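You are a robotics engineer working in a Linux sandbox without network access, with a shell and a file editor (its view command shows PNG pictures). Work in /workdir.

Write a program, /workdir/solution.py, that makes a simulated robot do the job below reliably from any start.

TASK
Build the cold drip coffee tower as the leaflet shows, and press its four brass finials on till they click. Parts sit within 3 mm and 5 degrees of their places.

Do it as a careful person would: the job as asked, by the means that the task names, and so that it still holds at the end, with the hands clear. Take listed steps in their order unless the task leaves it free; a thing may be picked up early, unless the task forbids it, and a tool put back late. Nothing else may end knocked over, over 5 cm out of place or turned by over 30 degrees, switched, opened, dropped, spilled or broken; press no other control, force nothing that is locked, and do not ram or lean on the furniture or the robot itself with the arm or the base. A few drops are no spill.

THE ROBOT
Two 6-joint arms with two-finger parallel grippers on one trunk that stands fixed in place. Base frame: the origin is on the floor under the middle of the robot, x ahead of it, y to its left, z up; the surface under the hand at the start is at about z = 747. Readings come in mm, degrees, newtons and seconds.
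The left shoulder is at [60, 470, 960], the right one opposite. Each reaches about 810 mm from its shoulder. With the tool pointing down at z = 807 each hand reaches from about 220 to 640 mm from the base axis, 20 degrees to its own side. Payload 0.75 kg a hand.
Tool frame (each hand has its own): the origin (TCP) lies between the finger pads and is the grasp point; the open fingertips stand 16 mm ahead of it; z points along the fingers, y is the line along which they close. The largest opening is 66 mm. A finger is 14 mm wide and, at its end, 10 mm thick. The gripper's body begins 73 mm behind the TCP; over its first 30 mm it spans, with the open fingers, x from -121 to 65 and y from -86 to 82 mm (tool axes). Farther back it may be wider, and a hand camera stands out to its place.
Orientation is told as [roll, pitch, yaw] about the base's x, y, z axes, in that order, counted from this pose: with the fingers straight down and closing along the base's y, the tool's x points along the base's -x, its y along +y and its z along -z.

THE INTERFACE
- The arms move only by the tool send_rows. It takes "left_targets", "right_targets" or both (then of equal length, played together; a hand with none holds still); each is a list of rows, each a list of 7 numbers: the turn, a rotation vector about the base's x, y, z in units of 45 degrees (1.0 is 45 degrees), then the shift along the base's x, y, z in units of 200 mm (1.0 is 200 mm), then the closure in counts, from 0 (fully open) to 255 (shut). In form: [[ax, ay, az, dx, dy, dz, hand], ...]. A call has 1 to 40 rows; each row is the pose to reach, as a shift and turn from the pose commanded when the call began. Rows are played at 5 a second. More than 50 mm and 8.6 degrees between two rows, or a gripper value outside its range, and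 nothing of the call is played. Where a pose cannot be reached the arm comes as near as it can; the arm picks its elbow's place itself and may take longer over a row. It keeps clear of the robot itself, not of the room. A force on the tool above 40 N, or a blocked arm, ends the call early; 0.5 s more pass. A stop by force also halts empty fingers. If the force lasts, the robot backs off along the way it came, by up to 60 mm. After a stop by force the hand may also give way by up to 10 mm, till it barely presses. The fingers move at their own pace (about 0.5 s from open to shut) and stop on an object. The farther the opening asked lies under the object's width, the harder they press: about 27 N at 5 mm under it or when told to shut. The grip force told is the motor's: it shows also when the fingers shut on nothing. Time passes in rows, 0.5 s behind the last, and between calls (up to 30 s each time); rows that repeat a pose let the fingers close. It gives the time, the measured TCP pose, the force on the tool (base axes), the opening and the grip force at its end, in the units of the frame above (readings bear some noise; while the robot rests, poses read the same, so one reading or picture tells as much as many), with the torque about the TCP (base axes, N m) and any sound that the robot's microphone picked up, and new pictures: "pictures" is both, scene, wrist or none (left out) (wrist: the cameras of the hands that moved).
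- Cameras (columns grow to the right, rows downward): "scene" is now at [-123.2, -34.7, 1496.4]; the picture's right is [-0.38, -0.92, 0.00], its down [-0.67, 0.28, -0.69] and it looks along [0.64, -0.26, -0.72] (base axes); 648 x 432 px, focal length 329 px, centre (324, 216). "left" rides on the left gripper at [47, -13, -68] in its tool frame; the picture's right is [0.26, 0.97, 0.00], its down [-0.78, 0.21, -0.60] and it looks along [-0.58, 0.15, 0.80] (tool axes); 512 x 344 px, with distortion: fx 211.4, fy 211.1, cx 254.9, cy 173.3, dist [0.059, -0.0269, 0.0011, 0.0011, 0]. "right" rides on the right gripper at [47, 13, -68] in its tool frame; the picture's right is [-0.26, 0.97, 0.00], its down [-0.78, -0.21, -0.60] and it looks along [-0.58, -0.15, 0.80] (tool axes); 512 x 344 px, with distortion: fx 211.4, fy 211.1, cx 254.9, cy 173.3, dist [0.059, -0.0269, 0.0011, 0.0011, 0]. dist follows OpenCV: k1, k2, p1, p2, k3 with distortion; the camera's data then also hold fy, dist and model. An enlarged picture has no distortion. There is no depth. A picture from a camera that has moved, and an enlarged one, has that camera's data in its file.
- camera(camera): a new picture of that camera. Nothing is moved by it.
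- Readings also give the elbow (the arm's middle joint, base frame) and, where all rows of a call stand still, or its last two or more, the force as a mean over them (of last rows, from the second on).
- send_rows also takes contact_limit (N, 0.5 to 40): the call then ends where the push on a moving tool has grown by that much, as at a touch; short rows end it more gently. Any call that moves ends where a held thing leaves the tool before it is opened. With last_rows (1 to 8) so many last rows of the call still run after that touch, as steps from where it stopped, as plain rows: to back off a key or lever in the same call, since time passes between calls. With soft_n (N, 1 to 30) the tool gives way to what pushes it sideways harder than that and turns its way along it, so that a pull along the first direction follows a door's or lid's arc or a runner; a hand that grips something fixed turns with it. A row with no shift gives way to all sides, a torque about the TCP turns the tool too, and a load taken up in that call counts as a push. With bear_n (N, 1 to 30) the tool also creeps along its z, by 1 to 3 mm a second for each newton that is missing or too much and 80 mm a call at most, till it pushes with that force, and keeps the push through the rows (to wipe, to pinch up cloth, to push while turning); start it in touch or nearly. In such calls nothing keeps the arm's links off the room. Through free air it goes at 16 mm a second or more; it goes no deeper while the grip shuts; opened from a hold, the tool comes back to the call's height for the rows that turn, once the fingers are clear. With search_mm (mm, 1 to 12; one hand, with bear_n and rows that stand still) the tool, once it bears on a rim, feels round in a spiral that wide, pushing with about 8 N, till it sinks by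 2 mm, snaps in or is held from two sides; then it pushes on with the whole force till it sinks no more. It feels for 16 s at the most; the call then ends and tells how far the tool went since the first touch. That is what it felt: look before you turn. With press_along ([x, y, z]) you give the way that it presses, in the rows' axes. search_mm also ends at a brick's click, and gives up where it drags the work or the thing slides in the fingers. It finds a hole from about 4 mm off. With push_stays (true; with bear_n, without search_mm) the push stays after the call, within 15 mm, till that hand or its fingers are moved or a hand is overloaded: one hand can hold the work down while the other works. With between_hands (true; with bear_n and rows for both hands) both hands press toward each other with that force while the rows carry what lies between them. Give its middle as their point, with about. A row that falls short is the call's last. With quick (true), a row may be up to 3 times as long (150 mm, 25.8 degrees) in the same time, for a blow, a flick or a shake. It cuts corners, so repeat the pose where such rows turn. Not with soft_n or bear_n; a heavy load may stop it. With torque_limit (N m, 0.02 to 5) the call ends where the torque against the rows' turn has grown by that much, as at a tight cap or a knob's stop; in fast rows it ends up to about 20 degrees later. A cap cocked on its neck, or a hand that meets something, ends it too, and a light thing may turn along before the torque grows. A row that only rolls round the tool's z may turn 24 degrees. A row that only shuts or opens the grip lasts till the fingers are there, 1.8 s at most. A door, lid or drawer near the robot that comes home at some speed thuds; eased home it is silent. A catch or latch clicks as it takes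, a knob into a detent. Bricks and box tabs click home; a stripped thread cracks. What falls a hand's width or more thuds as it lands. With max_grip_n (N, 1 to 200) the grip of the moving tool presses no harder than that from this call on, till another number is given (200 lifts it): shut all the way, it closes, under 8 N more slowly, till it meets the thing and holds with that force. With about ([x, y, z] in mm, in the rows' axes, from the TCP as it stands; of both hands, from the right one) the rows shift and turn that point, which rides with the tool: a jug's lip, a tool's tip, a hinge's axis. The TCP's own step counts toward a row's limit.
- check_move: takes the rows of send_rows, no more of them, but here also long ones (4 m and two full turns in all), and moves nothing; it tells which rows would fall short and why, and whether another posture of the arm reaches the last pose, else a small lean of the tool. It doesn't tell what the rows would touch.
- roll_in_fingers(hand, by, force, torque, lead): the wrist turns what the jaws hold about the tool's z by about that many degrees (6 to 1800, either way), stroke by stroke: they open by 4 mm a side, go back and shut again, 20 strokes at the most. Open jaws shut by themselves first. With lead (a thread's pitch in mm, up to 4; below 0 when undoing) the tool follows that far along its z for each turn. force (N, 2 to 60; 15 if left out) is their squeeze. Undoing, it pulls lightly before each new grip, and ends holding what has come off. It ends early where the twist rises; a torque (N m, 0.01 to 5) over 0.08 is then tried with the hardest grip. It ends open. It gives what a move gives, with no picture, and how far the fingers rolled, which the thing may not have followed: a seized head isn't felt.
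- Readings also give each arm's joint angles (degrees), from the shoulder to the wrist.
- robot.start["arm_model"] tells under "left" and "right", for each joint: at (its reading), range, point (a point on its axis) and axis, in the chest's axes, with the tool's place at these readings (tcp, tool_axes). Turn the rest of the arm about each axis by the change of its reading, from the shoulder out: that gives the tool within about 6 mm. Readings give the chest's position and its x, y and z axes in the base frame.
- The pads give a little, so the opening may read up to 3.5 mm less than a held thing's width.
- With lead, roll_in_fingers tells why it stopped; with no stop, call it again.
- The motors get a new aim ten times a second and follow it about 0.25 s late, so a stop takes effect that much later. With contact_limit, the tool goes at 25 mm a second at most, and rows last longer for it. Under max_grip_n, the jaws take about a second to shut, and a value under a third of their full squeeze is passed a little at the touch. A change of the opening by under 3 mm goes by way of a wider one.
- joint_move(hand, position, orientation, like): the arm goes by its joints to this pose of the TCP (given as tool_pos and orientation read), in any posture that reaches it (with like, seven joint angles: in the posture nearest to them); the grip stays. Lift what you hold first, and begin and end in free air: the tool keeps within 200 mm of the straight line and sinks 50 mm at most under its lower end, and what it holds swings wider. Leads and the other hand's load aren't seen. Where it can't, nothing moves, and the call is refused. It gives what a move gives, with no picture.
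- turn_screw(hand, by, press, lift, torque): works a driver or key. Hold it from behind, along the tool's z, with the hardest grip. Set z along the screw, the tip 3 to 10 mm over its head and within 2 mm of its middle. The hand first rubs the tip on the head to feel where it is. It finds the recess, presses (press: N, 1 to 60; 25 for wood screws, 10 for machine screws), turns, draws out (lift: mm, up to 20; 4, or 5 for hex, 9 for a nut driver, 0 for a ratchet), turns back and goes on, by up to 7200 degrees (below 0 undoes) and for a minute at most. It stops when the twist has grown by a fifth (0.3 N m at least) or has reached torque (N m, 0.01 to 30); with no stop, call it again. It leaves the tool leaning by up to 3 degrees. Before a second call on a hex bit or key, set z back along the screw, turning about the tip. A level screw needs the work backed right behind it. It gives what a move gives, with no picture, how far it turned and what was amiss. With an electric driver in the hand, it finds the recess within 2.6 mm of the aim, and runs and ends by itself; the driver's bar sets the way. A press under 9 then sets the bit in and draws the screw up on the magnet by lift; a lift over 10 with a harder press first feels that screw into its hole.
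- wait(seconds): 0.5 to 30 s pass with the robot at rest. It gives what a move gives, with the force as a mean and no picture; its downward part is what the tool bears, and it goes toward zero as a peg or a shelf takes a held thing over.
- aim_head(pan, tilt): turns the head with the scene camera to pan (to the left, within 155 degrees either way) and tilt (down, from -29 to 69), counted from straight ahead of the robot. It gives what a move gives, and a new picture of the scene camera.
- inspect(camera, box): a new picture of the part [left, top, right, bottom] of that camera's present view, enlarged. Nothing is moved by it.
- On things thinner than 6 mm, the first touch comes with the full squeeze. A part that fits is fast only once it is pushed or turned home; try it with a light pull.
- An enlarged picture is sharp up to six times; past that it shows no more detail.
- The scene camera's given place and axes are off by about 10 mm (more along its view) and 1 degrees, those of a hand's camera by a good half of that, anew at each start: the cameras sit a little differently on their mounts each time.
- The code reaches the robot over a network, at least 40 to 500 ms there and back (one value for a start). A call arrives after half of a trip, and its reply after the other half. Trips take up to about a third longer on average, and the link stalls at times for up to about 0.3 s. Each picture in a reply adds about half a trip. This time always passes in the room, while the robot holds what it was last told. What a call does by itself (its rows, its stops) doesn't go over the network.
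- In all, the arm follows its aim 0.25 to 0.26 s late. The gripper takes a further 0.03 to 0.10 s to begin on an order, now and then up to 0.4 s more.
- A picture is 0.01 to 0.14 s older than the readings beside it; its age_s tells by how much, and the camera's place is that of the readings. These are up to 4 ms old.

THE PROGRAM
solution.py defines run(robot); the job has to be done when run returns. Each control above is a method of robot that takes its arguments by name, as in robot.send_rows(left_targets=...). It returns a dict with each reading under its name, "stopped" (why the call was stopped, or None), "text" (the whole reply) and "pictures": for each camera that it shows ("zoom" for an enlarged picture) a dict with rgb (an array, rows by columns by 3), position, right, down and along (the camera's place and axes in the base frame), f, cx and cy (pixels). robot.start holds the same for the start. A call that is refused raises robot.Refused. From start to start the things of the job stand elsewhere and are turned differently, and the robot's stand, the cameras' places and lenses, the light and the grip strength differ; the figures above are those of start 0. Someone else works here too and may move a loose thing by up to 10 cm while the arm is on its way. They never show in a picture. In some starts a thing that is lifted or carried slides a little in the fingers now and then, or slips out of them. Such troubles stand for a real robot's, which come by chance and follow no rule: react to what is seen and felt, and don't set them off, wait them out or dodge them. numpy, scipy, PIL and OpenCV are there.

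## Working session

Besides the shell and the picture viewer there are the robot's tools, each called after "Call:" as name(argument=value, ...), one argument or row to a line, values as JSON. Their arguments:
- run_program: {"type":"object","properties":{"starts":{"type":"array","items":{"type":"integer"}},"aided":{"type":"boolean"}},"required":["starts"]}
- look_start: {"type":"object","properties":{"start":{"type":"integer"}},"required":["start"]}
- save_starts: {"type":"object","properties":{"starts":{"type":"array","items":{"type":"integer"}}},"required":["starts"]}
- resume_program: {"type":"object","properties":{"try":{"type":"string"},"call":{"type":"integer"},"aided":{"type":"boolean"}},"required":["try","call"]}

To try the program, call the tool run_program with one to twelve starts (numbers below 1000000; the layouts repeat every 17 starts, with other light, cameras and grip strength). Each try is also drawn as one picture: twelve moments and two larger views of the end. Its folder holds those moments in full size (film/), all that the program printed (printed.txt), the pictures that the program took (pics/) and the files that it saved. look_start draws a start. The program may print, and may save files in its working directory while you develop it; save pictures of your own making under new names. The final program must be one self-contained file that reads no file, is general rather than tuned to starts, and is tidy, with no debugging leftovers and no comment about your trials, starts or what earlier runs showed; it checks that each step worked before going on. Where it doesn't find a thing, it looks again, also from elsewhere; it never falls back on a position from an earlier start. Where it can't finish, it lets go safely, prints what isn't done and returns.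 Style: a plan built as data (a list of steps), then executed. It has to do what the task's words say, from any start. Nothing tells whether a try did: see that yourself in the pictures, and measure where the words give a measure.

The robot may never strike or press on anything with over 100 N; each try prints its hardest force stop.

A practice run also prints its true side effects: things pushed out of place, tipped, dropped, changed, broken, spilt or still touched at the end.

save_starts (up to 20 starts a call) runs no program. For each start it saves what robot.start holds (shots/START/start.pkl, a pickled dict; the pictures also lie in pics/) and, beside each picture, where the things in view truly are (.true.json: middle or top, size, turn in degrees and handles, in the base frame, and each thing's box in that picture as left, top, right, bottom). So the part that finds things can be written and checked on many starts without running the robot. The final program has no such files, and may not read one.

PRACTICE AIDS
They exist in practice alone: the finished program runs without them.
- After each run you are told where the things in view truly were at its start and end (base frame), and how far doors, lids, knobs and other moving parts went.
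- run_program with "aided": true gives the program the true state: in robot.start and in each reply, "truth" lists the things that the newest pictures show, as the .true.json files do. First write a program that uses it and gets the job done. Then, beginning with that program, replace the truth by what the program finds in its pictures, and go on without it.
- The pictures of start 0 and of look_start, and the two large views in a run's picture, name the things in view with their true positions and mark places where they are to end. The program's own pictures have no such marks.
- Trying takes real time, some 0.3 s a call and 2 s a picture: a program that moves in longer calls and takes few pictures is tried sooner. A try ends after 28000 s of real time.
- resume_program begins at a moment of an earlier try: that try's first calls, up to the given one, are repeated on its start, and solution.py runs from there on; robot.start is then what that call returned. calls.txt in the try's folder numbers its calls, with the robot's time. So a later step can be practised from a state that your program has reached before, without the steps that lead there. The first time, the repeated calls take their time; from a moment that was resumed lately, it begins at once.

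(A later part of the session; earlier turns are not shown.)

```bash
cd /workdir; cat src/45_find.py src/50_hand.py src/60_world.py src/65_survey.py
```

```text
# ---------------------------------------------------------------- finding things

TABLE_HUE = np.array([-0.14, 0.10])
Find = namedtuple("Find", "merit pose")


def set_at(place, group):
    return [Placed(solids, place @ local) for solids, local in group]


def corners_of(group):
    return np.vstack([carry(frame, solid.corners) for solids, frame in group for solid in solids])


def scan(view, frame, scene, group, place, offsets, blur):
    """How well a picture shows a group of things at each offset from a place."""
    numbers = range(len(scene), len(scene) + len(group))
    outlines = view.outlines(frame, scene + set_at(place, group), numbers, 3 + 2 * blur)
    if not outlines:
        return np.zeros(len(offsets))
    outline = Outline(*(np.concatenate(values) for values in zip(*outlines.values())))
    outline = Outline(*(values[::1 + int(len(values) * blur / 250)] for values in outline))
    local = (offsets.reshape(-1, 3) @ place[:3, :3]).reshape(-1, 6)
    return view.agreement(outline, displaced(view, frame, place, outline.points, local), blur)


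def hue_fit(view, frame, scene, group, place, random):
    """How well the colours inside a group's outline suit it, and the share of it that shows."""
    corners, group = corners_of(group), set_at(place, group)
    points = carry(place, random.uniform(corners.min(0), corners.max(0), (300, 3)))
    rays, pixels = unit(points - frame[:3, 3]), view.project(frame, points)
    _, owner, colour = cast(scene + group, frame[:3, 3], rays)
    shown = (owner >= len(scene)) & view.shows(pixels)
    if not shown.any():
        return 0.0, 0.0
    misfit = length(sample(view.colours(1), pixels[shown])[:, 1:] - TABLE_HUE - colour[shown, 1:])
    allowed = 0.06 + 0.25 * length(colour[shown, 1:])
    return np.exp(-0.5 * (misfit / allowed) ** 2).mean(), shown.sum() / (cast(group, frame[:3, 3], rays)[1] >= 0).sum()


def search(view, frame, scene, group, area, yaws, random, count=8):
    """The best places on the table for a group, within an area (x from, x to, y from, y to) and among some yaws."""
    distance = length(frame[:3, 3] - (np.mean(area[:2]), np.mean(area[2:]), TABLE))
    size = length(corners_of(group[:1])[:, :2]).max()
    blur = int(np.clip(2 ** np.round(np.log2(size * view.focal[0] / distance / 15)), 2, 8))
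    step, cell, gap = 1.5 * blur * distance / view.focal[0], distance / 7, min(size, 40)
    offsets = grid(*[np.arange(-cell / 2, cell / 2, step)] * 2, *[[0]] * 4)
    finds = []
    for x, y in grid(*(np.arange(low + cell / 2, high + cell / 2, cell) for low, high in (area[:2], area[2:]))):
        for yaw in yaws:
            place = pose((x, y, TABLE), yaw * Z)
            merits = scan(view, frame, [], group, place, offsets, blur)
            for _ in range(5):
                best = merits.argmax()
                finds.append(Find(merits[best], shifted(place, offsets[best, :3])))
                merits[length(offsets - offsets[best]) < gap] = -1
    results = []
    for _, place in distinct(finds, gap)[:count]:
        for level in (blur, blur / 2, blur / 4, 1):
            span = np.linspace(-1, 1, 7) * step * level / blur
            near = grid(span, span, [0], [0], [0], 1.5 * np.degrees(span / size) if len(yaws) > 1 else [0])
            merits = scan(view, frame, scene, group, place, near, max(level, 1))
            place = moved(place, near[merits.argmax()])
        fit, shown = hue_fit(view, frame, scene, group, place, random)
        results.append(Find(merits.max() * np.sqrt(fit * min(1, 1.5 * shown)), place))
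    return distinct(results, gap)


def distinct(finds, gap):
    kept = []
    for find in sorted(finds, key=lambda find: -find.merit)[:200]:
        if all(length(find.pose[:3, 3] - other.pose[:3, 3]) > gap or find.pose[0, :2] @ other.pose[0, :2] < 0
               for other in kept):
            kept.append(find)
    return kept


def stitched(overview, tiles, boxes):
    """One picture from four enlarged quarters, each brought to the brightness of the overview."""
    parts = [tile["rgb"] * np.float32(overview["rgb"][top:bottom, left:right].mean() / tile["rgb"].mean())
             for tile, (left, top, right, bottom) in zip(tiles, boxes)]
    return {**tiles[0], "rgb": np.vstack([np.hstack(parts[:2]), np.hstack(parts[2:])])}


# ---------------------------------------------------------------- moving a hand

ARM_SPREAD = [1.0, 0.4, 0.4, 2.8, 2.0, 3.0, 5.0, 4.0, 2.0]
WOBBLE = [0.35, 0.35, 0.35, 0.08, 0.08, 0.08]
STIFFNESS = np.radians([55.0, 110, 210, 10, 37, 10])
SAG = np.array([0, -1.2, -0.55, 0, -0.1, 0])
FRICTION = np.array([0.11, 1.0, 0.36, 0.12, 0.17, 0.12])
FINE_STRIDE, FULL_OPENING, PAD_X = 8.0, 66.0, 3.5


class Setback(Exception):
    """A step did not go as planned."""


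class Hand:
    """An arm as the belief sees it (joint offsets, a shifted shoulder, a local wobble), and how to steer it."""

    def __init__(self, name, world):
        self.name, self.world, self.belief = name, world, world.belief
        self.own = self.belief.add(ARM_SPREAD + WOBBLE)
        self.corrections = list(self.own)
        self.joints = None
        self.read(world.robot.start)
        self.command = linkage(name, self.joints)[0]
        self.closure, self.held, self.grip, self.housing = 0, None, None, housing(name)
        self.sag, self.friction, self.ways = SAG, FRICTION, np.zeros(6)

    def read(self, reply):
        joints = np.array(reply[self.name + "_joint angles"])[[0, 1, 3, 4, 5, 6]]
        joints = joints * ((-1, 1, 1, -1, 1, -1) if self.name == "left" else 1)
        turn = Rotation.from_euler("xyz", reply[self.name + "_orientation"], degrees=True).as_matrix() @ TOOL_DOWN
        gap = difference(pose(reply[self.name + "_tool_pos"], turn), linkage(self.name, joints)[0])
        slopes = jacobian(self.name, joints)
        joints = joints + np.linalg.solve(slopes.T @ slopes + 0.3 * np.eye(6), slopes.T @ gap)
        if self.joints is not None:
            self.belief.fade(self.own[9:], np.exp(-length(joints - self.joints) / 25), WOBBLE)
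        self.joints, self.opening = joints, reply[self.name + "_grip_width"]
        self.force = np.array(reply[self.name + "_contact_force"])

    @property
    def solids(self):
        return fingers(self.opening) + self.housing

    def pose(self, values=None, joints=None):
        values = (self.belief.mean if values is None else values)[self.own]
        tool = linkage(self.name, (self.joints if joints is None else joints) + values[:6])[0]
        return shifted(tool, values[6:9]) @ pose(values[9:12], values[12:])

    def joints_at(self, tool):
        """What the joints read when the tool truly has a pose; None if it can't have it."""
        values = self.belief.mean[self.own]
        joints = joints_for(self.name, shifted(tool @ inverse(pose(values[9:12], values[12:])), -values[6:9]))
        return None if joints is None else joints - values[:6]

    def load(self, joints):
        """The share of their usual sag and friction that the joints have in a posture."""
        reach = length((linkage(self.name, joints)[1][4] - SHOULDERS[self.name])[:2])
        return np.array([1, 0.1 + reach / 470, 1, 1, 1, 1])

    def aim(self, joints, ways=0):
        """The joint command that ends at some joints, for joints going backward (-1), nowhere (0) or forward (1)."""
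        return joints + (self.sag + self.friction * ways) * self.load(joints)

    def send(self, commands, stride=FINE_STRIDE, **options):
        """Plays joint commands in rows no longer than a stride; long rows scatter, so the last ones are held."""
        poses = [self.command]
        for command in commands:
            last, step = poses[-1], difference(linkage(self.name, command)[0], poses[-1])
            count = int(max(length(step[:3]) / stride, length(step[3:]) / 8)) + 1
            poses += [moved(last, step * (row + 1) / count) for row in range(count)]
        poses += poses[-1:] * 3
        for first in range(1, len(poses), 40):
            steps = [difference(goal, self.command) for goal in poses[first:first + 40]]
            reply = self.play(steps, **options)
            self.command = moved(self.command, steps[-1])
            if reply["stopped"]:
                self.command = linkage(self.name, self.aim(self.joints))[0]
                raise Setback(f"the {self.name} arm was stopped: {reply['stopped']}")
        return reply

    def play(self, steps, **options):
        rows = [[*(step[3:] / 45).tolist(), *(step[:3] / 200).tolist(), self.closure] for step in steps]
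        return self.world.call("send_rows", **{self.name + "_targets": rows}, **options)

    def follow(self, path, stride=FINE_STRIDE, free=True):
        """Goes through postures; in free air it learns the joints' sag and friction from where it ends."""
        leverage, anchor, commands = length(jacobian(self.name, path[-1]).T), self.joints, []
        self.ways = 0.5 * np.sign(self.ways)
        for joints in path:
            moving = abs(joints - anchor) * leverage > 0.25
            self.ways, anchor = np.where(moving, np.sign(joints - anchor), self.ways), np.where(moving, joints, anchor)
            commands.append(self.aim(joints, self.ways))
        self.send(commands, stride)
        if free:
            miss = np.clip(path[-1] - self.joints, -0.6, 0.6) / self.load(path[-1]) * (abs(self.ways) == 1)
            self.sag = self.sag + 0.45 * miss
            self.friction = np.clip(self.friction + 0.15 * miss * self.ways, 0.6 * FRICTION, 1.6 * FRICTION)

    def reach(self, tool):
        joints = self.joints_at(tool)
        if joints is None:
            raise Setback(f"the {self.name} arm can't reach that far")
        return joints

    def glide(self, goal, speed=35, free=True):
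        """Takes the tool straight to a pose, at a speed in mm a second."""
        start = self.pose()
        step = difference(goal, start)
        count = int(max(length(step[:3]), 4 * length(step[3:])) / speed * 5) + 1
        path = [self.reach(moved(start, step * (row + 1) / count)) for row in range(count)]
        self.follow(path, max(FINE_STRIDE, speed / 4), free)

    def slopes_at(self, point):
        """The shift of a point that rides with the tool, and the tool's turn, for each degree of each joint."""
        slopes = jacobian(self.name, self.joints)
        slopes[:3] += np.cross(np.radians(slopes[3:].T), point - self.pose()[:3, 3]).T
        return slopes

    def settle(self, goal, point=(0, 0, 0), across=0.5, upward=2.0, tries=5):
        """Nudges the tool till a point that rides with it is where it would be with the tool at a goal.

        The wrist makes up for small reversals of the shoulder and elbow, which their friction would spoil.
        """
        for _ in range(tries):
            miss = carry(goal, point) - carry(self.pose(), point)
            if length(miss[:2]) < across and abs(miss[2]) < upward and length(difference(goal, self.pose())[3:]) < 1.2:
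                return
            step, still = self.reach(goal) - self.joints, np.zeros(6, bool)
            slopes = self.slopes_at(carry(self.pose(), point)) / np.array([0.2, 0.2, upward, 0.8, 0.8, 0.8])[:, None]
            wanted = slopes @ step
            for _ in range(2):
                still |= (step * self.ways < 0) & (abs(step) < (0, 0.5, 0.6, 0, 0, 0))
                trial = np.linalg.lstsq(slopes * ~still, wanted, rcond=None)[0]
                step = trial if length(slopes @ trial - wanted) < 1 else step
            count = int(length(miss) / 5) + 1
            self.follow(list(self.joints + np.linspace(0, step, count + 1)[1:]))

    def press(self, force, point):
        """Bears straight down at a point that is in touch with something firm, by bending each joint as that needs."""
        drops = -self.slopes_at(point)[2]
        command = self.aim(self.joints, np.sign(drops) * (abs(drops) > 0.5)) + np.degrees(drops) * force / 1000 / STIFFNESS
        self.send([command])

    def relax(self):
        """Lets the arm stay where it is, pushing on nothing."""
        self.ways = 0.4 * np.sign(self.ways)
        self.send([self.aim(self.joints, self.ways)])

    def open_to(self, opening):
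        self.closure = int(np.clip(round(255 * (1 - opening / FULL_OPENING)), 0, 255))
        return self.play([np.zeros(6)] * 3)

    def close_on(self, width):
        """Closes slowly till the fingers meet a part of about that width, then squeezes."""
        openings = [*np.arange(self.opening - 4, width - 6, -4), 0, 0, 0]
        rows = [[0] * 6 + [int(255 * (1 - opening / FULL_OPENING))] for opening in openings]
        self.closure = 255
        self.world.call("send_rows", **{self.name + "_targets": rows})

    def take(self, part, grip):
        """From now on a part rides with the tool."""
        self.held, self.grip = part, grip
        part.put(part.pose(), [1.0, 1.0, 0.7, 1.0, 1.0, 1.0], self)

    def doubt_hold(self, share=1.0):
        """What is held may have slid and swung between the pads."""
        self.held.loosen(self.pose() @ pose((PAD_X, 0, 9)), share * np.array([2.0, 0.4, 2.0, 0.8, 2.5, 0.8]))

    def jump(self, joints):
        """Goes by the joints through free air, which also makes the commanded pose known exactly."""
        command = linkage(self.name, self.aim(joints))[0]
        like = np.insert(joints * ((-1, 1, 1, -1, 1, -1) if self.name == "left" else 1), 2, 0)
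        self.world.call("joint_move", hand=self.name, position=command[:3, 3].tolist(), like=like.tolist(),
                        orientation=Rotation.from_matrix(command[:3, :3] @ TOOL_DOWN).as_euler("xyz", True).tolist())
        self.command = command


# ---------------------------------------------------------------- the robot in its room

HEAD_SPREAD = [10, 10, 15, 1.2, 1.2, 1.2]
MOUNT_SPREAD = [3.5, 3.5, 8, 0.5, 0.5, 0.5]
ON_TABLE = [25, 25, 0.3, 0.1, 0.1, 5]
IN_GROUP = [1.0, 1.0, 0.2, 0.4, 0.4, 1.5]
SEEN = 0.3
FOREARM_SHAPE = [Turned("black", (0, -15), (30, -15), (30, FOREARM + 30), (0, FOREARM + 30))]


def middle(thing):
    corners = np.vstack([solid.corners for solid in thing.solids])
    return carry(thing.pose(), (corners.min(0) + corners.max(0)) / 2)


def top_of(thing):
    return corners_of([Placed(thing.solids, thing.pose())])[:, 2].max()


class World:
    """The hands, the cameras and the things on the table, as far as they are known."""

    def __init__(self, robot):
        self.robot, self.belief, self.random = robot, Belief(), np.random.default_rng(0)
        self.hands = {name: Hand(name, self) for name in HANDS}
        self.lenses = {name: View(name, picture) for name, picture in robot.start["pictures"].items()}
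        self.cameras = {name: Body(self.belief, inverse(hand.pose()) @ self.lenses[name].given, MOUNT_SPREAD, hand)
                        for name, hand in self.hands.items()}
        self.cameras["scene"] = Body(self.belief, self.lenses["scene"].given, HEAD_SPREAD)
        self.things, self.missing, self.built, self.clicks = [], [], {}, 0

    def call(self, control, **arguments):
        try:
            reply = getattr(self.robot, control)(**arguments)
        except self.robot.Refused as refusal:
            raise Setback(f"{control} was refused: {refusal}") from None
        if "left_tool_pos" in reply:
            for hand in self.hands.values():
                hand.read(reply)
        self.clicks += "click" in reply["text"] or "snap" in reply["text"]
        return reply

    def all_of(self, kind):
        return [thing for thing in self.things if thing.kind == kind]

    def other(self, hand):
        return self.hands["left" if hand.name == "right" else "right"]

    def bodies(self):
        return [*self.things, *self.hands.values()]

    def scene(self, without=()):
        """All bodies but some, followed by the forearms."""
        placed = [Placed(body.solids, body.pose()) for body in self.bodies() if body not in without]
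        for hand in self.hands.values():
            if hand not in without:
                elbow, _, wrist = linkage(hand.name, hand.joints)[1][2:5]
                along = unit(elbow - wrist)
                across = unit(np.cross(Z, along))
                placed.append(Placed(FOREARM_SHAPE, pose(wrist, np.transpose([across, np.cross(along, across), along]))))
        return placed

    def aim_head(self, pan, tilt):
        picture = self.call("aim_head", pan=pan, tilt=tilt)["pictures"]["scene"]
        self.lenses["scene"] = View("scene", picture)
        self.cameras["scene"].local = self.lenses["scene"].given
        return picture

    def picture(self, camera, point=None, radius=0):
        """A new view; enlarged round a point, if one is given. None if that point is out of sight."""
        if point is None:
            return View(camera, self.call("camera", camera=camera)["pictures"][camera])
        lens, frame = self.lenses[camera], self.cameras[camera].pose()
        centre, depth = lens.project(frame, point), carry(inverse(frame), point)[2]
        if depth < 20 or not lens.shows(centre):
            return None
        half = np.clip(radius * lens.focal[1] / depth / lens.size[1], 1 / 12, 0.49) * lens.size
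        centre = np.clip(centre, half, lens.size - half)
        box = np.round(np.r_[centre - half, centre + half]).astype(int).tolist()
        return View(camera, self.call("inspect", camera=camera, box=box)["pictures"]["zoom"])

    def fit(self, view, body):
        """Learns from how a view shows a body. Gives the quality of the match, or None if it is hidden."""
        camera = self.cameras[view.camera]
        frame = camera.pose()
        if not view.shows(view.project(frame, middle(body)), -0.4 * view.size[0]):
            return None
        slopes = self.belief.slopes(body, camera)
        blur = np.hypot(0.1, 0.15 * length(body.pose()[:3, 3] - frame[:3, 3]) / view.focal[0])
        spread = slopes @ self.belief.covariance @ slopes.T + np.diag(np.square([blur] * 3 + [0.1] * 3))
        result = match(view, frame, self.scene(), self.bodies().index(body), spread, self.random)
        if result is None:
            return None
        if result[0] > SEEN:
            self.belief.learn(slopes, spread, *result[1:])
        return result[0]

    def look(self, camera, bodies, point=None, radius=0):
        """Takes a picture and fits some bodies to it, in their order. Gives the quality of each that is in sight."""
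        view = self.picture(camera, point, radius)
        qualities = {body: self.fit(view, body) for body in bodies} if view else {}
        return {body: quality for body, quality in qualities.items() if quality is not None}

    def near(self, point, radius):
        """The things round a point, the most telling ones first."""
        things = [thing for thing in self.things if thing.kind not in ("leaflet", "rails")
                  and length(middle(thing)[:2] - point[:2]) < radius]
        return sorted(things, key=lambda thing: -length(thing.solids[0].corners[:, :2]).max())

    def calibrate(self, hand):
        """Finds where a hand's camera sits, from its view of the fingers at several openings."""
        camera, shots = self.cameras[hand.name], []
        for opening in (8, 34, FULL_OPENING):
            hand.open_to(opening)
            shots.append((self.picture(hand.name), hand.opening))
        for blur, reach in ((3, 13), (1, 2.5)):
            span = np.linspace(-reach, reach, 15)
            offsets, frame = grid(span, span, 2 * span, [0], [0], [0]), camera.pose()
            merits = np.zeros(len(offsets))
            for view, opening in shots:
                outline = view.outlines(frame, [Placed(fingers(opening), hand.pose())], [0], 10)[0]
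                merits += view.agreement(outline, displaced(view, frame, frame, outline.points, -offsets), blur)
            self.belief.mean[camera.own[:3]] += offsets[merits.argmax(), :3]
        camera.put(camera.pose(), [1, 1, 2.5] + MOUNT_SPREAD[3:], hand)
        for view, hand.opening in shots:
            self.fit(view, hand)
# ---------------------------------------------------------------- the survey of the table

WORKPLACE = (230, 800, -660, 600)
HEAD_AIM = (-6, 49)
SQUARE, CROSSWISE, ROUND = range(0, 90, 10), range(-125, -54, 7), [0]

# What to look for: kind, number, the yaws that it may have, and where it may be.
KIT = [
    ("base", 1, SQUARE, WORKPLACE),
    ("stand", 1, CROSSWISE, WORKPLACE),
    ("rails", 1, CROSSWISE, WORKPLACE),
    ("rack", 1, CROSSWISE, WORKPLACE),
    ("carafe", 1, ROUND, WORKPLACE),
    ("chamber", 1, ROUND, WORKPLACE),
    ("lid", 1, ROUND, WORKPLACE),
    ("filter", 1, ROUND, WORKPLACE),
    ("finial", 4, ROUND, WORKPLACE),
    ("leaflet", 1, range(-120, -59, 5), (580, 820, -150, 450)),
]


def merit_needed(kind):
    """Finials have look-alikes among other brass ware, and the leaflet only matters as an obstacle."""
    return {"finial": 0.62, "leaflet": 0}.get(kind, 0.42)


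def panorama(world, pan, tilt):
    """A sharp view of the table from the head, put together from four enlargements."""
    overview = world.aim_head(pan, tilt)
    step, (x, y) = round(overview["f"] * 0.24), world.lenses["scene"].size // 2
    boxes = [[int(x + 3 * step * (i - 1)), int(y + 2 * step * (j - 1)), int(x + 3 * step * i), int(y + 2 * step * j)]
             for j in (0, 1) for i in (0, 1)]
    tiles = [world.call("inspect", camera="scene", box=box)["pictures"]["zoom"] for box in boxes]
    return View("scene", stitched(overview, tiles, boxes))


def enter(world, view, kind, place):
    """Adds a thing that was found, with those laid out on it, and fits them to the view."""
    things = [Thing(world.belief, kind, place, ON_TABLE)]
    things += [Thing(world.belief, name, pose(at), IN_GROUP, things[0]) for name, at in LAID_OUT.get(kind, [])]
    world.things += things
    for thing in things[1:] + things[:1]:
        if thing.kind not in ("leaflet", "rails"):
            world.fit(view, thing)


def survey(world):
    """Finds the whole kit, turning the head further for what does not show at first."""
    for pan, tilt in (HEAD_AIM, (15, 50), (-25, 50), (-6, 42)):
        view = panorama(world, pan, tilt)
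        for kind, count, yaws, area in KIT:
            missing = count - len(world.all_of(kind))
            if missing:
                group = [Placed(SHAPES[name], pose(at)) for name, at in [(kind, (0, 0, 0))] + LAID_OUT.get(kind, [])]
                finds = search(view, world.cameras["scene"].pose(), world.scene(), group, area, yaws, world.random,
                               8 + 3 * missing)
                for merit, place in finds[:missing]:
                    if merit > merit_needed(kind):
                        enter(world, view, kind, place)
        if all(len(world.all_of(kind)) == count for kind, count, _, _ in KIT):
            break
    if (pan, tilt) != HEAD_AIM:
        world.aim_head(*HEAD_AIM)
```

```bash
cd /workdir; cat src/70_planner.py src/75_looking.py
```

```text
# ---------------------------------------------------------------- choosing grasps and paths

# A way to hold a part: its width there, the height on it that the fingertips reach down to, how far aside from
# its axis, how far ahead of the tool's point the fingers take it, and how little it is liked.
Grip = namedtuple("Grip", "width floor aside ahead cost")
GRIPS = {
    "carafe": [Grip(58, 20, 0, 6, 0), Grip(58, 30, 0, 8, 1), Grip(44, 56, 0, 12, 3)],
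    "long pillar": [Grip(17, 68, 0, 6, 0), Grip(17, 81, 0, 8, 0.5), Grip(19, 97, 0, 11, 1.5), Grip(17, 60, 0, 12, 3)],
    "short pillar": [Grip(17, 36, 0, 6, 0), Grip(17, 44, 0, 9, 0.5), Grip(19, 57, 0, 11, 1.5), Grip(17, 36, 0, 12, 3)],
    "plate": [Grip(42, floor, side, 7, cost) for side in (-42, 42) for floor, cost in ((-3, 0), (2, 2))],
    "chamber": [Grip(44, 60, 0, 9, 0), Grip(56, 46, 0, 11, 1.5)],
    "filter": [Grip(12.6, 39.5, 0, 12, 0)],
    "finial": [Grip(17.4, 3, 0, 11, 0), Grip(17.4, 5, 0, 13, 3)],
    "jar": [Grip(58, 68, 0, 6, 0), Grip(58, 77, 0, 8, 0.5)],
    "lid": [Grip(22, 15.5, 0, 11, 0)],
    "needle": [Grip(17, 93, 0, 9, 0), Grip(17, 95, 0, 12, 3)],
}
TILTS = [0, 10, 20, 28, 35, 41, 46, 50, 54, 58, 62, 67, 73, 79]
SPINS = [pose(turn=spin * Z) for spin in range(0, 360, 10)]
Stance = namedtuple("Stance", "cost frame joints jaw", defaults=[None] * 3)
Move = namedtuple("Move", "cost hand part grip grasp jaw seat", defaults=[None] * 6)


def skin(solids, step):
    """Points spread over some solids."""
    points = []
    for solid in solids:
        if isinstance(solid, Turned):
            points += [edge for edge, _ in solid.edges(1e3 * X, step)]
        else:
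            points += [np.linspace(a, b, int(length(a - b) / step) + 2) for a, b in itertools.combinations(solid.corners, 2)]
    points = np.vstack(points)
    return points[np.unique(np.round(points / step * 1.5), axis=0, return_index=True)[1]]


@functools.lru_cache(maxsize=None)
def gripper_skin(hand, opening):
    """Points on a gripper, and the room that each of them needs."""
    pads = grid((-7, 2, 10), (0, 10), (0, 8, 16)) + Y * opening / 2
    points = np.vstack([pads, pads * (1, -1, 1), skin(fingers(opening), 8), skin(housing(hand), 18)])
    return points, np.interp(points[:, 2], (-200, -66, -45, 0), (15, 4, 3, 0.7))


def room(points, scene, floor=TABLE):
    """How far each point is from the table and from all that stands in a scene, up to 60 mm."""
    gaps = np.minimum(points[:, 2] - floor, 60)
    for solids, frame in scene:
        local = carry(inverse(frame), points)
        low, high = local.min(0) - 60, local.max(0) + 60
        for solid in solids:
            least, most = solid.corners.min(0), solid.corners.max(0)
            if (least < high).all() and (most > low).all():
                near = ((local > least - 60) & (local < most + 60)).all(1)
                gaps[near] = np.minimum(gaps[near], solid.distance(local[near]))
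    return gaps


def arm_points(hand, joints, points, needs):
    """Where some points of the tool and the forearm are in a posture, with the room that they need."""
    elbow, _, wrist = linkage(hand.name, joints)[1][2:5]
    return np.vstack([carry(hand.pose(joints=joints), points), np.linspace(elbow, wrist, 8)]), np.r_[needs, [34] * 8]


def grasp_of(grip, tilt):
    """The tool's pose in the frame of a part that it holds."""
    grasp = pose((0, grip.aside, 0), attitude(0, tilt)) @ pose((-PAD_X, 0, -grip.ahead))
    return shifted(grasp, Z * (grip.floor - carry(grasp, fingers(0)[0].corners[:4])[:, 2].min()))


def strain(hand, joints):
    """How awkward a posture is: stretched out, twisted, or with a straight wrist."""
    if joints is None or (joints < JOINT_RANGE[:, 0]).any() or (joints > JOINT_RANGE[:, 1]).any():
        return np.inf
    bend, twist, pitch, roll = joints[2] - ELBOW_OFFSET, *np.abs(joints[3:])
    if pitch < 7:
        return np.inf
    return (24 / bend) ** 3 + (twist / 55) ** 4 + (16 / pitch) ** 3 + (roll / 120) ** 2 + np.exp((joints[1] - 67) / 2)


def within_reach(hand, tool, upright):
    """A quick test that the wrist is near enough to the shoulder; at upright parts the tool never faces backward."""
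    wrist = tool[:3, 3] - WRIST_TO_TOOL * tool[:3, 2] - SHOULDERS[hand.name]
    facing = wrist[:2] @ (tool[:2, 2] - tool[:2, 0]) if upright else -tool[2, 2] - 0.5
    return wrist @ wrist < 612 ** 2 and facing > 0


def stances(hand, kind, frame, grasp, rise):
    """The ways to have the tool at a part and to rise from there, over the part's like-looking turns."""
    found = []
    for spin in SPINS[::9 if kind == "plate" else 1]:
        spun = frame @ spin
        if not within_reach(hand, spun @ grasp, frame[2, 2] > 0.9):
            continue
        joints = hand.joints_at(spun @ grasp)
        if strain(hand, joints) < np.inf:
            raised = hand.joints_at(shifted(spun @ grasp, rise * Z))
            if strain(hand, raised) < np.inf and raised[4] * joints[4] > 0:
                found.append(Stance(0.7 * strain(hand, joints) + 0.3 * strain(hand, raised), spun, joints))
    return sorted(found, key=lambda stance: stance.cost)


def roomiest(hand, options, grip, scene, bound=np.inf):
    """The best of some stances, with the opening for it, counting how near the gripper comes to anything."""
    best = Stance(bound)
    for gap, dislike in ((16, 0), (7, 1.5), (4, 3)):
        jaw = min(grip.width + gap, FULL_OPENING)
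        points, needs = gripper_skin(hand.name, jaw)
        tips = np.r_[points[:, 2] > -20, [False] * 8]
        for stance in options:
            if stance.cost + dislike < best.cost:
                places, needed = arm_points(hand, stance.joints, points, needs)
                spare = room(places, scene) - needed
                cost = stance.cost + dislike + 2 * np.exp(-spare[tips].min() / 2) + 6 * np.exp(-spare[~tips].min() / 6)
                if spare.min() > 0 and cost < best.cost:
                    best = stance._replace(cost=cost, jaw=jaw)
    return best


def plan_move(world, parts, seats):
    """The best hand, part and grasp for taking one of some parts to the seat that is farthest for that hand."""
    options, scene = [], world.scene(world.hands.values())
    kind = parts[0].kind
    for hand in world.hands.values():
        seat = max(seats, key=lambda seat: length(seat.pose()[:3, 3] - SHOULDERS[hand.name]))
        release = shifted(seat.pose(), seat.fall * Z)
        for grip, tilt in itertools.product(GRIPS[kind], TILTS):
            grasp = grasp_of(grip, tilt)
            puts = stances(hand, kind, release, grasp, seat.entry - seat.fall + 20)
            for part in parts if puts else ():
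                picks = stances(hand, kind, part.pose(), grasp, 60)
                if picks:
                    liking = grip.cost + ((tilt - 20) / 35) ** 2
                    options.append((liking, picks, puts, Move(np.inf, hand, part, grip, grasp, None, seat)))
    best = Move(np.inf)
    for liking, picks, puts, move in sorted(options, key=lambda option: option[0] + option[1][0].cost + option[2][0].cost):
        pick = roomiest(move.hand, picks, move.grip, scene, best.cost - liking - puts[0].cost)
        if pick.frame is not None:
            after = world.scene([*world.hands.values(), move.part]) + [Placed(move.part.solids, move.seat.pose())]
            put = roomiest(move.hand, puts, move.grip, after, best.cost - liking - pick.cost)
            if put.frame is not None:
                grasp = inverse(move.part.pose()) @ pick.frame @ move.grasp
                best = move._replace(cost=liking + pick.cost + put.cost, grasp=grasp, jaw=pick.jaw)
    return best if best.hand else None


def raised_to(hand, joints, level):
    """A posture with the tool lifted to a level, drawn toward the shoulder as far as that needs."""
    tool = hand.pose(joints=joints)
    inward = unit((SHOULDERS[hand.name] - tool[:3, 3]) * (1, 1, 0))
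    for back in range(0, 200, 10):
        raised = hand.joints_at(shifted(tool, Z * max(level - tool[2, 3], 0) + inward * back))
        if raised is not None and raised[2] > JOINT_RANGE[2, 0] + 2 and raised[4] < JOINT_RANGE[4, 1]:
            return raised
    return joints


def route(world, hand, goal):
    """Postures that lead to a goal, only as high as is needed to pass everything with room to spare."""
    points, needs = gripper_skin(hand.name, round(hand.opening))
    if hand.held:
        load = carry(inverse(hand.pose()) @ hand.held.pose(), skin(hand.held.solids, 12))
        points, needs = np.vstack([points, load]), np.r_[needs, np.zeros(len(load))]
    scene, best = world.scene([hand, hand.held]), (-np.inf, None)
    for level in (0, 880, 930, 980, 1030, 1080, 1140, 1200):
        corners = [hand.joints, raised_to(hand, hand.joints, level), raised_to(hand, goal, level), goal]
        path = [hand.joints]
        for start, end in zip(corners, corners[1:]):
            step = difference(linkage(hand.name, end)[0], linkage(hand.name, start)[0])
            count = max(length(step[:3]) / 30, length(step[3:]) / 7, np.abs(end - start).max() / 8)
            path += list(np.linspace(start, end, int(count + 0.95) + 1)[1:])
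        places, needed = zip(*(arm_points(hand, joints, points, needs) for joints in path))
        spare = (room(np.vstack(places), scene).reshape(len(path), -1) - needed)[:, :-8].min(1)
        spare = np.minimum(spare, (np.array(places)[..., 2].min(1) - TABLE - 50) / 2)
        tools = np.array(places)[:, 0]
        wanted = np.minimum(spare[0] + 0.4 * length((tools - tools[0])[:, :2]), spare[-1] + 0.4 * length((tools - tools[-1])[:, :2]))
        best = max(best, ((spare - np.minimum(wanted, 22)).min(), path[1:] or [goal]), key=lambda option: option[0])
        if best[0] > -1.5:
            break
    before = best[1][-2] if len(best[1]) > 1 else hand.joints
    return best[1][:-1] + [before + share * (goal - before) for share in (0.55, 0.85, 1)]


def rise(hand, by, free=True):
    """Takes the tool up, straight if it can."""
    hand.glide(hand.pose(joints=raised_to(hand, hand.joints, hand.pose()[2, 3] + by)), 40, free)


def travel(world, hand, tool):
    """Takes the tool through free air to a pose."""
    hand.follow(route(world, hand, hand.reach(tool)), 45)


# ---------------------------------------------------------------- looking, and looking again

# How far from upright a part leans when it has fallen over.
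FALLEN = {"carafe": [90], "long pillar": [89.5], "short pillar": [89], "chamber": [78, 90], "filter": [105.5],
          "finial": [90], "jar": [90], "needle": [86.5]}
STANDING, LYING = [5, 5, 0.3, 0.1, 0.1, 3], [4, 4, 4, 4, 4, 0]


def parking(hand):
    return pose((230, 1.06 * SHOULDERS[hand.name][1], 1030), TOOL_DOWN)


def watch(world, hand, height):
    """Puts an idle hand where it is out of the way and its camera has a side view of the tower."""
    tower = world.all_of("base")[0].pose()[:3, 3]
    outward = unit((SHOULDERS[hand.name] - tower) * (1, 1, 0))
    tool = pose([*(tower + 300 * outward)[:2], max(height + 110, 950)], attitude(bearing(-outward), 42))
    if length(tool[:3, 3] - hand.pose()[:3, 3]) > 40:
        hand.follow(route(world, hand, joints_for(hand.name, tool)), 45)
    if hand.closure:
        hand.open_to(FULL_OPENING)


def look_round(world, hand, point, radius=200):
    """A wide look from a hand, which teaches both where its arm is and where the things are."""
    return world.look(hand.name, [hand, *world.near(point, radius)])


def look_closely(world, hand, part, point):
    """Looks at a part and what is round a point, through the cameras of both hands and the head."""
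    bodies = [thing for thing in world.near(point, 130) if thing is not part] + [part]
    centre = (middle(part) + point) / 2
    radius = 35 + length(corners_of([Placed(part.solids, part.pose())]) - centre).max()
    views = [world.look(camera, bodies, centre, radius) for camera in (world.other(hand).name, "scene")]
    views.append(world.look(hand.name, bodies))
    return {body: max(seen.get(body, -1) for seen in views) for body in bodies if any(body in seen for seen in views)}


def learn_arms(world):
    """Looks at the kit from a few postures of each arm, since the joints' readings are off by degrees."""
    base = world.all_of("base")[0]
    for hand in world.hands.values():
        watch(world, hand, TABLE)
        world.calibrate(hand)
        world.look(hand.name, [base])
        for swing, tilt in ((0, 28), (25, 8), (-25, 40)):
            tool = hand.pose()
            heading = bearing(base.pose()[:3, 3] - SHOULDERS[hand.name])
            travel(world, hand, pose(tool[:3, 3], attitude(heading + swing, tilt)))
            look_round(world, hand, base.pose()[:3, 3], 330)
    world.belief.freeze(world.hands["right"].own[[0, 6, 7]])


def outlooks(world, point):
    """Views of the table from one place after another, each with the area in it that is worth searching."""
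    def around(reach):
        return np.clip(np.repeat(point[:2], 2) + reach * np.array([-1, 1, -1, 1]), (220, 260, -800, -760), (780, 820, 760, 800))

    hands = sorted(world.hands.values(), key=lambda hand: length(hand.pose()[:3, 3] - point))
    yield world.picture(hands[0].name), around(125)
    for hand in hands:
        travel(world, hand, parking(hand))
    yield world.picture("scene", point, 150), around(150)
    yield panorama(world, *HEAD_AIM), around(350)
    for hand in hands:
        outward = unit((point - SHOULDERS[hand.name]) * (1, 1, 0))
        tools = [pose(point - back * outward + 290 * Z, attitude(bearing(outward), 10)) for back in range(40, 300, 40)]
        for tool in [tool for tool in tools if strain(hand, hand.joints_at(tool)) < 2][:1]:
            travel(world, hand, tool)
            yield world.picture(hand.name), around(220)
            travel(world, hand, parking(hand))


def rests(thing):
    """The poses in which a thing may stand or lie, with its middle over the origin of the table."""
    levels = {0} | {at[2] for parts in LAID_OUT.values() for kind, at in parts if kind == thing.kind}
    poses = [pose(level * Z) for level in levels]
    for lean in FALLEN.get(thing.kind, []):
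        points = carry(pose(turn=lean * Y), skin(thing.solids, 3))
        poses.append(pose((-(points[:, 0].min() + points[:, 0].max()) / 2, 0, -points[:, 2].min()), lean * Y))
    return poses


def find_again(world, thing):
    """Searches the table for a thing that was moved or has fallen, and for what stands on it."""
    family = [thing] + [other for other in world.things if other.parent is thing]
    for view, area in outlooks(world, np.r_[middle(thing)[:2], TABLE]):
        scene, finds = world.scene(family), []
        for rest in rests(thing) if view else ():
            group = [Placed(member.solids, rest @ inverse(thing.pose()) @ member.pose()) for member in family]
            yaws = ROUND if isinstance(thing.solids[0], Turned) and lean_of(rest) < 1 else range(0, 360, 12)
            finds += [Find(merit, place @ rest) for merit, place in
                      search(view, world.cameras[view.camera].pose(), scene, group, area, yaws, world.random)]
        finds = [find for find in finds if room(carry(find.pose, skin(thing.solids, 8)), scene).min() > -5]
        merit, place = max(finds, key=lambda find: find.merit, default=(0, None))
        if merit > merit_needed(thing.kind):
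            thing.put(place, STANDING if lean_of(place) < 1 else LYING)
            if (world.fit(view, thing) or 0) > SEEN:
                return
    raise Setback(f"the {thing.kind} can't be found")


def find_missing(world):
    while world.missing:
        find_again(world, world.missing[0])
        world.missing.pop(0)
```

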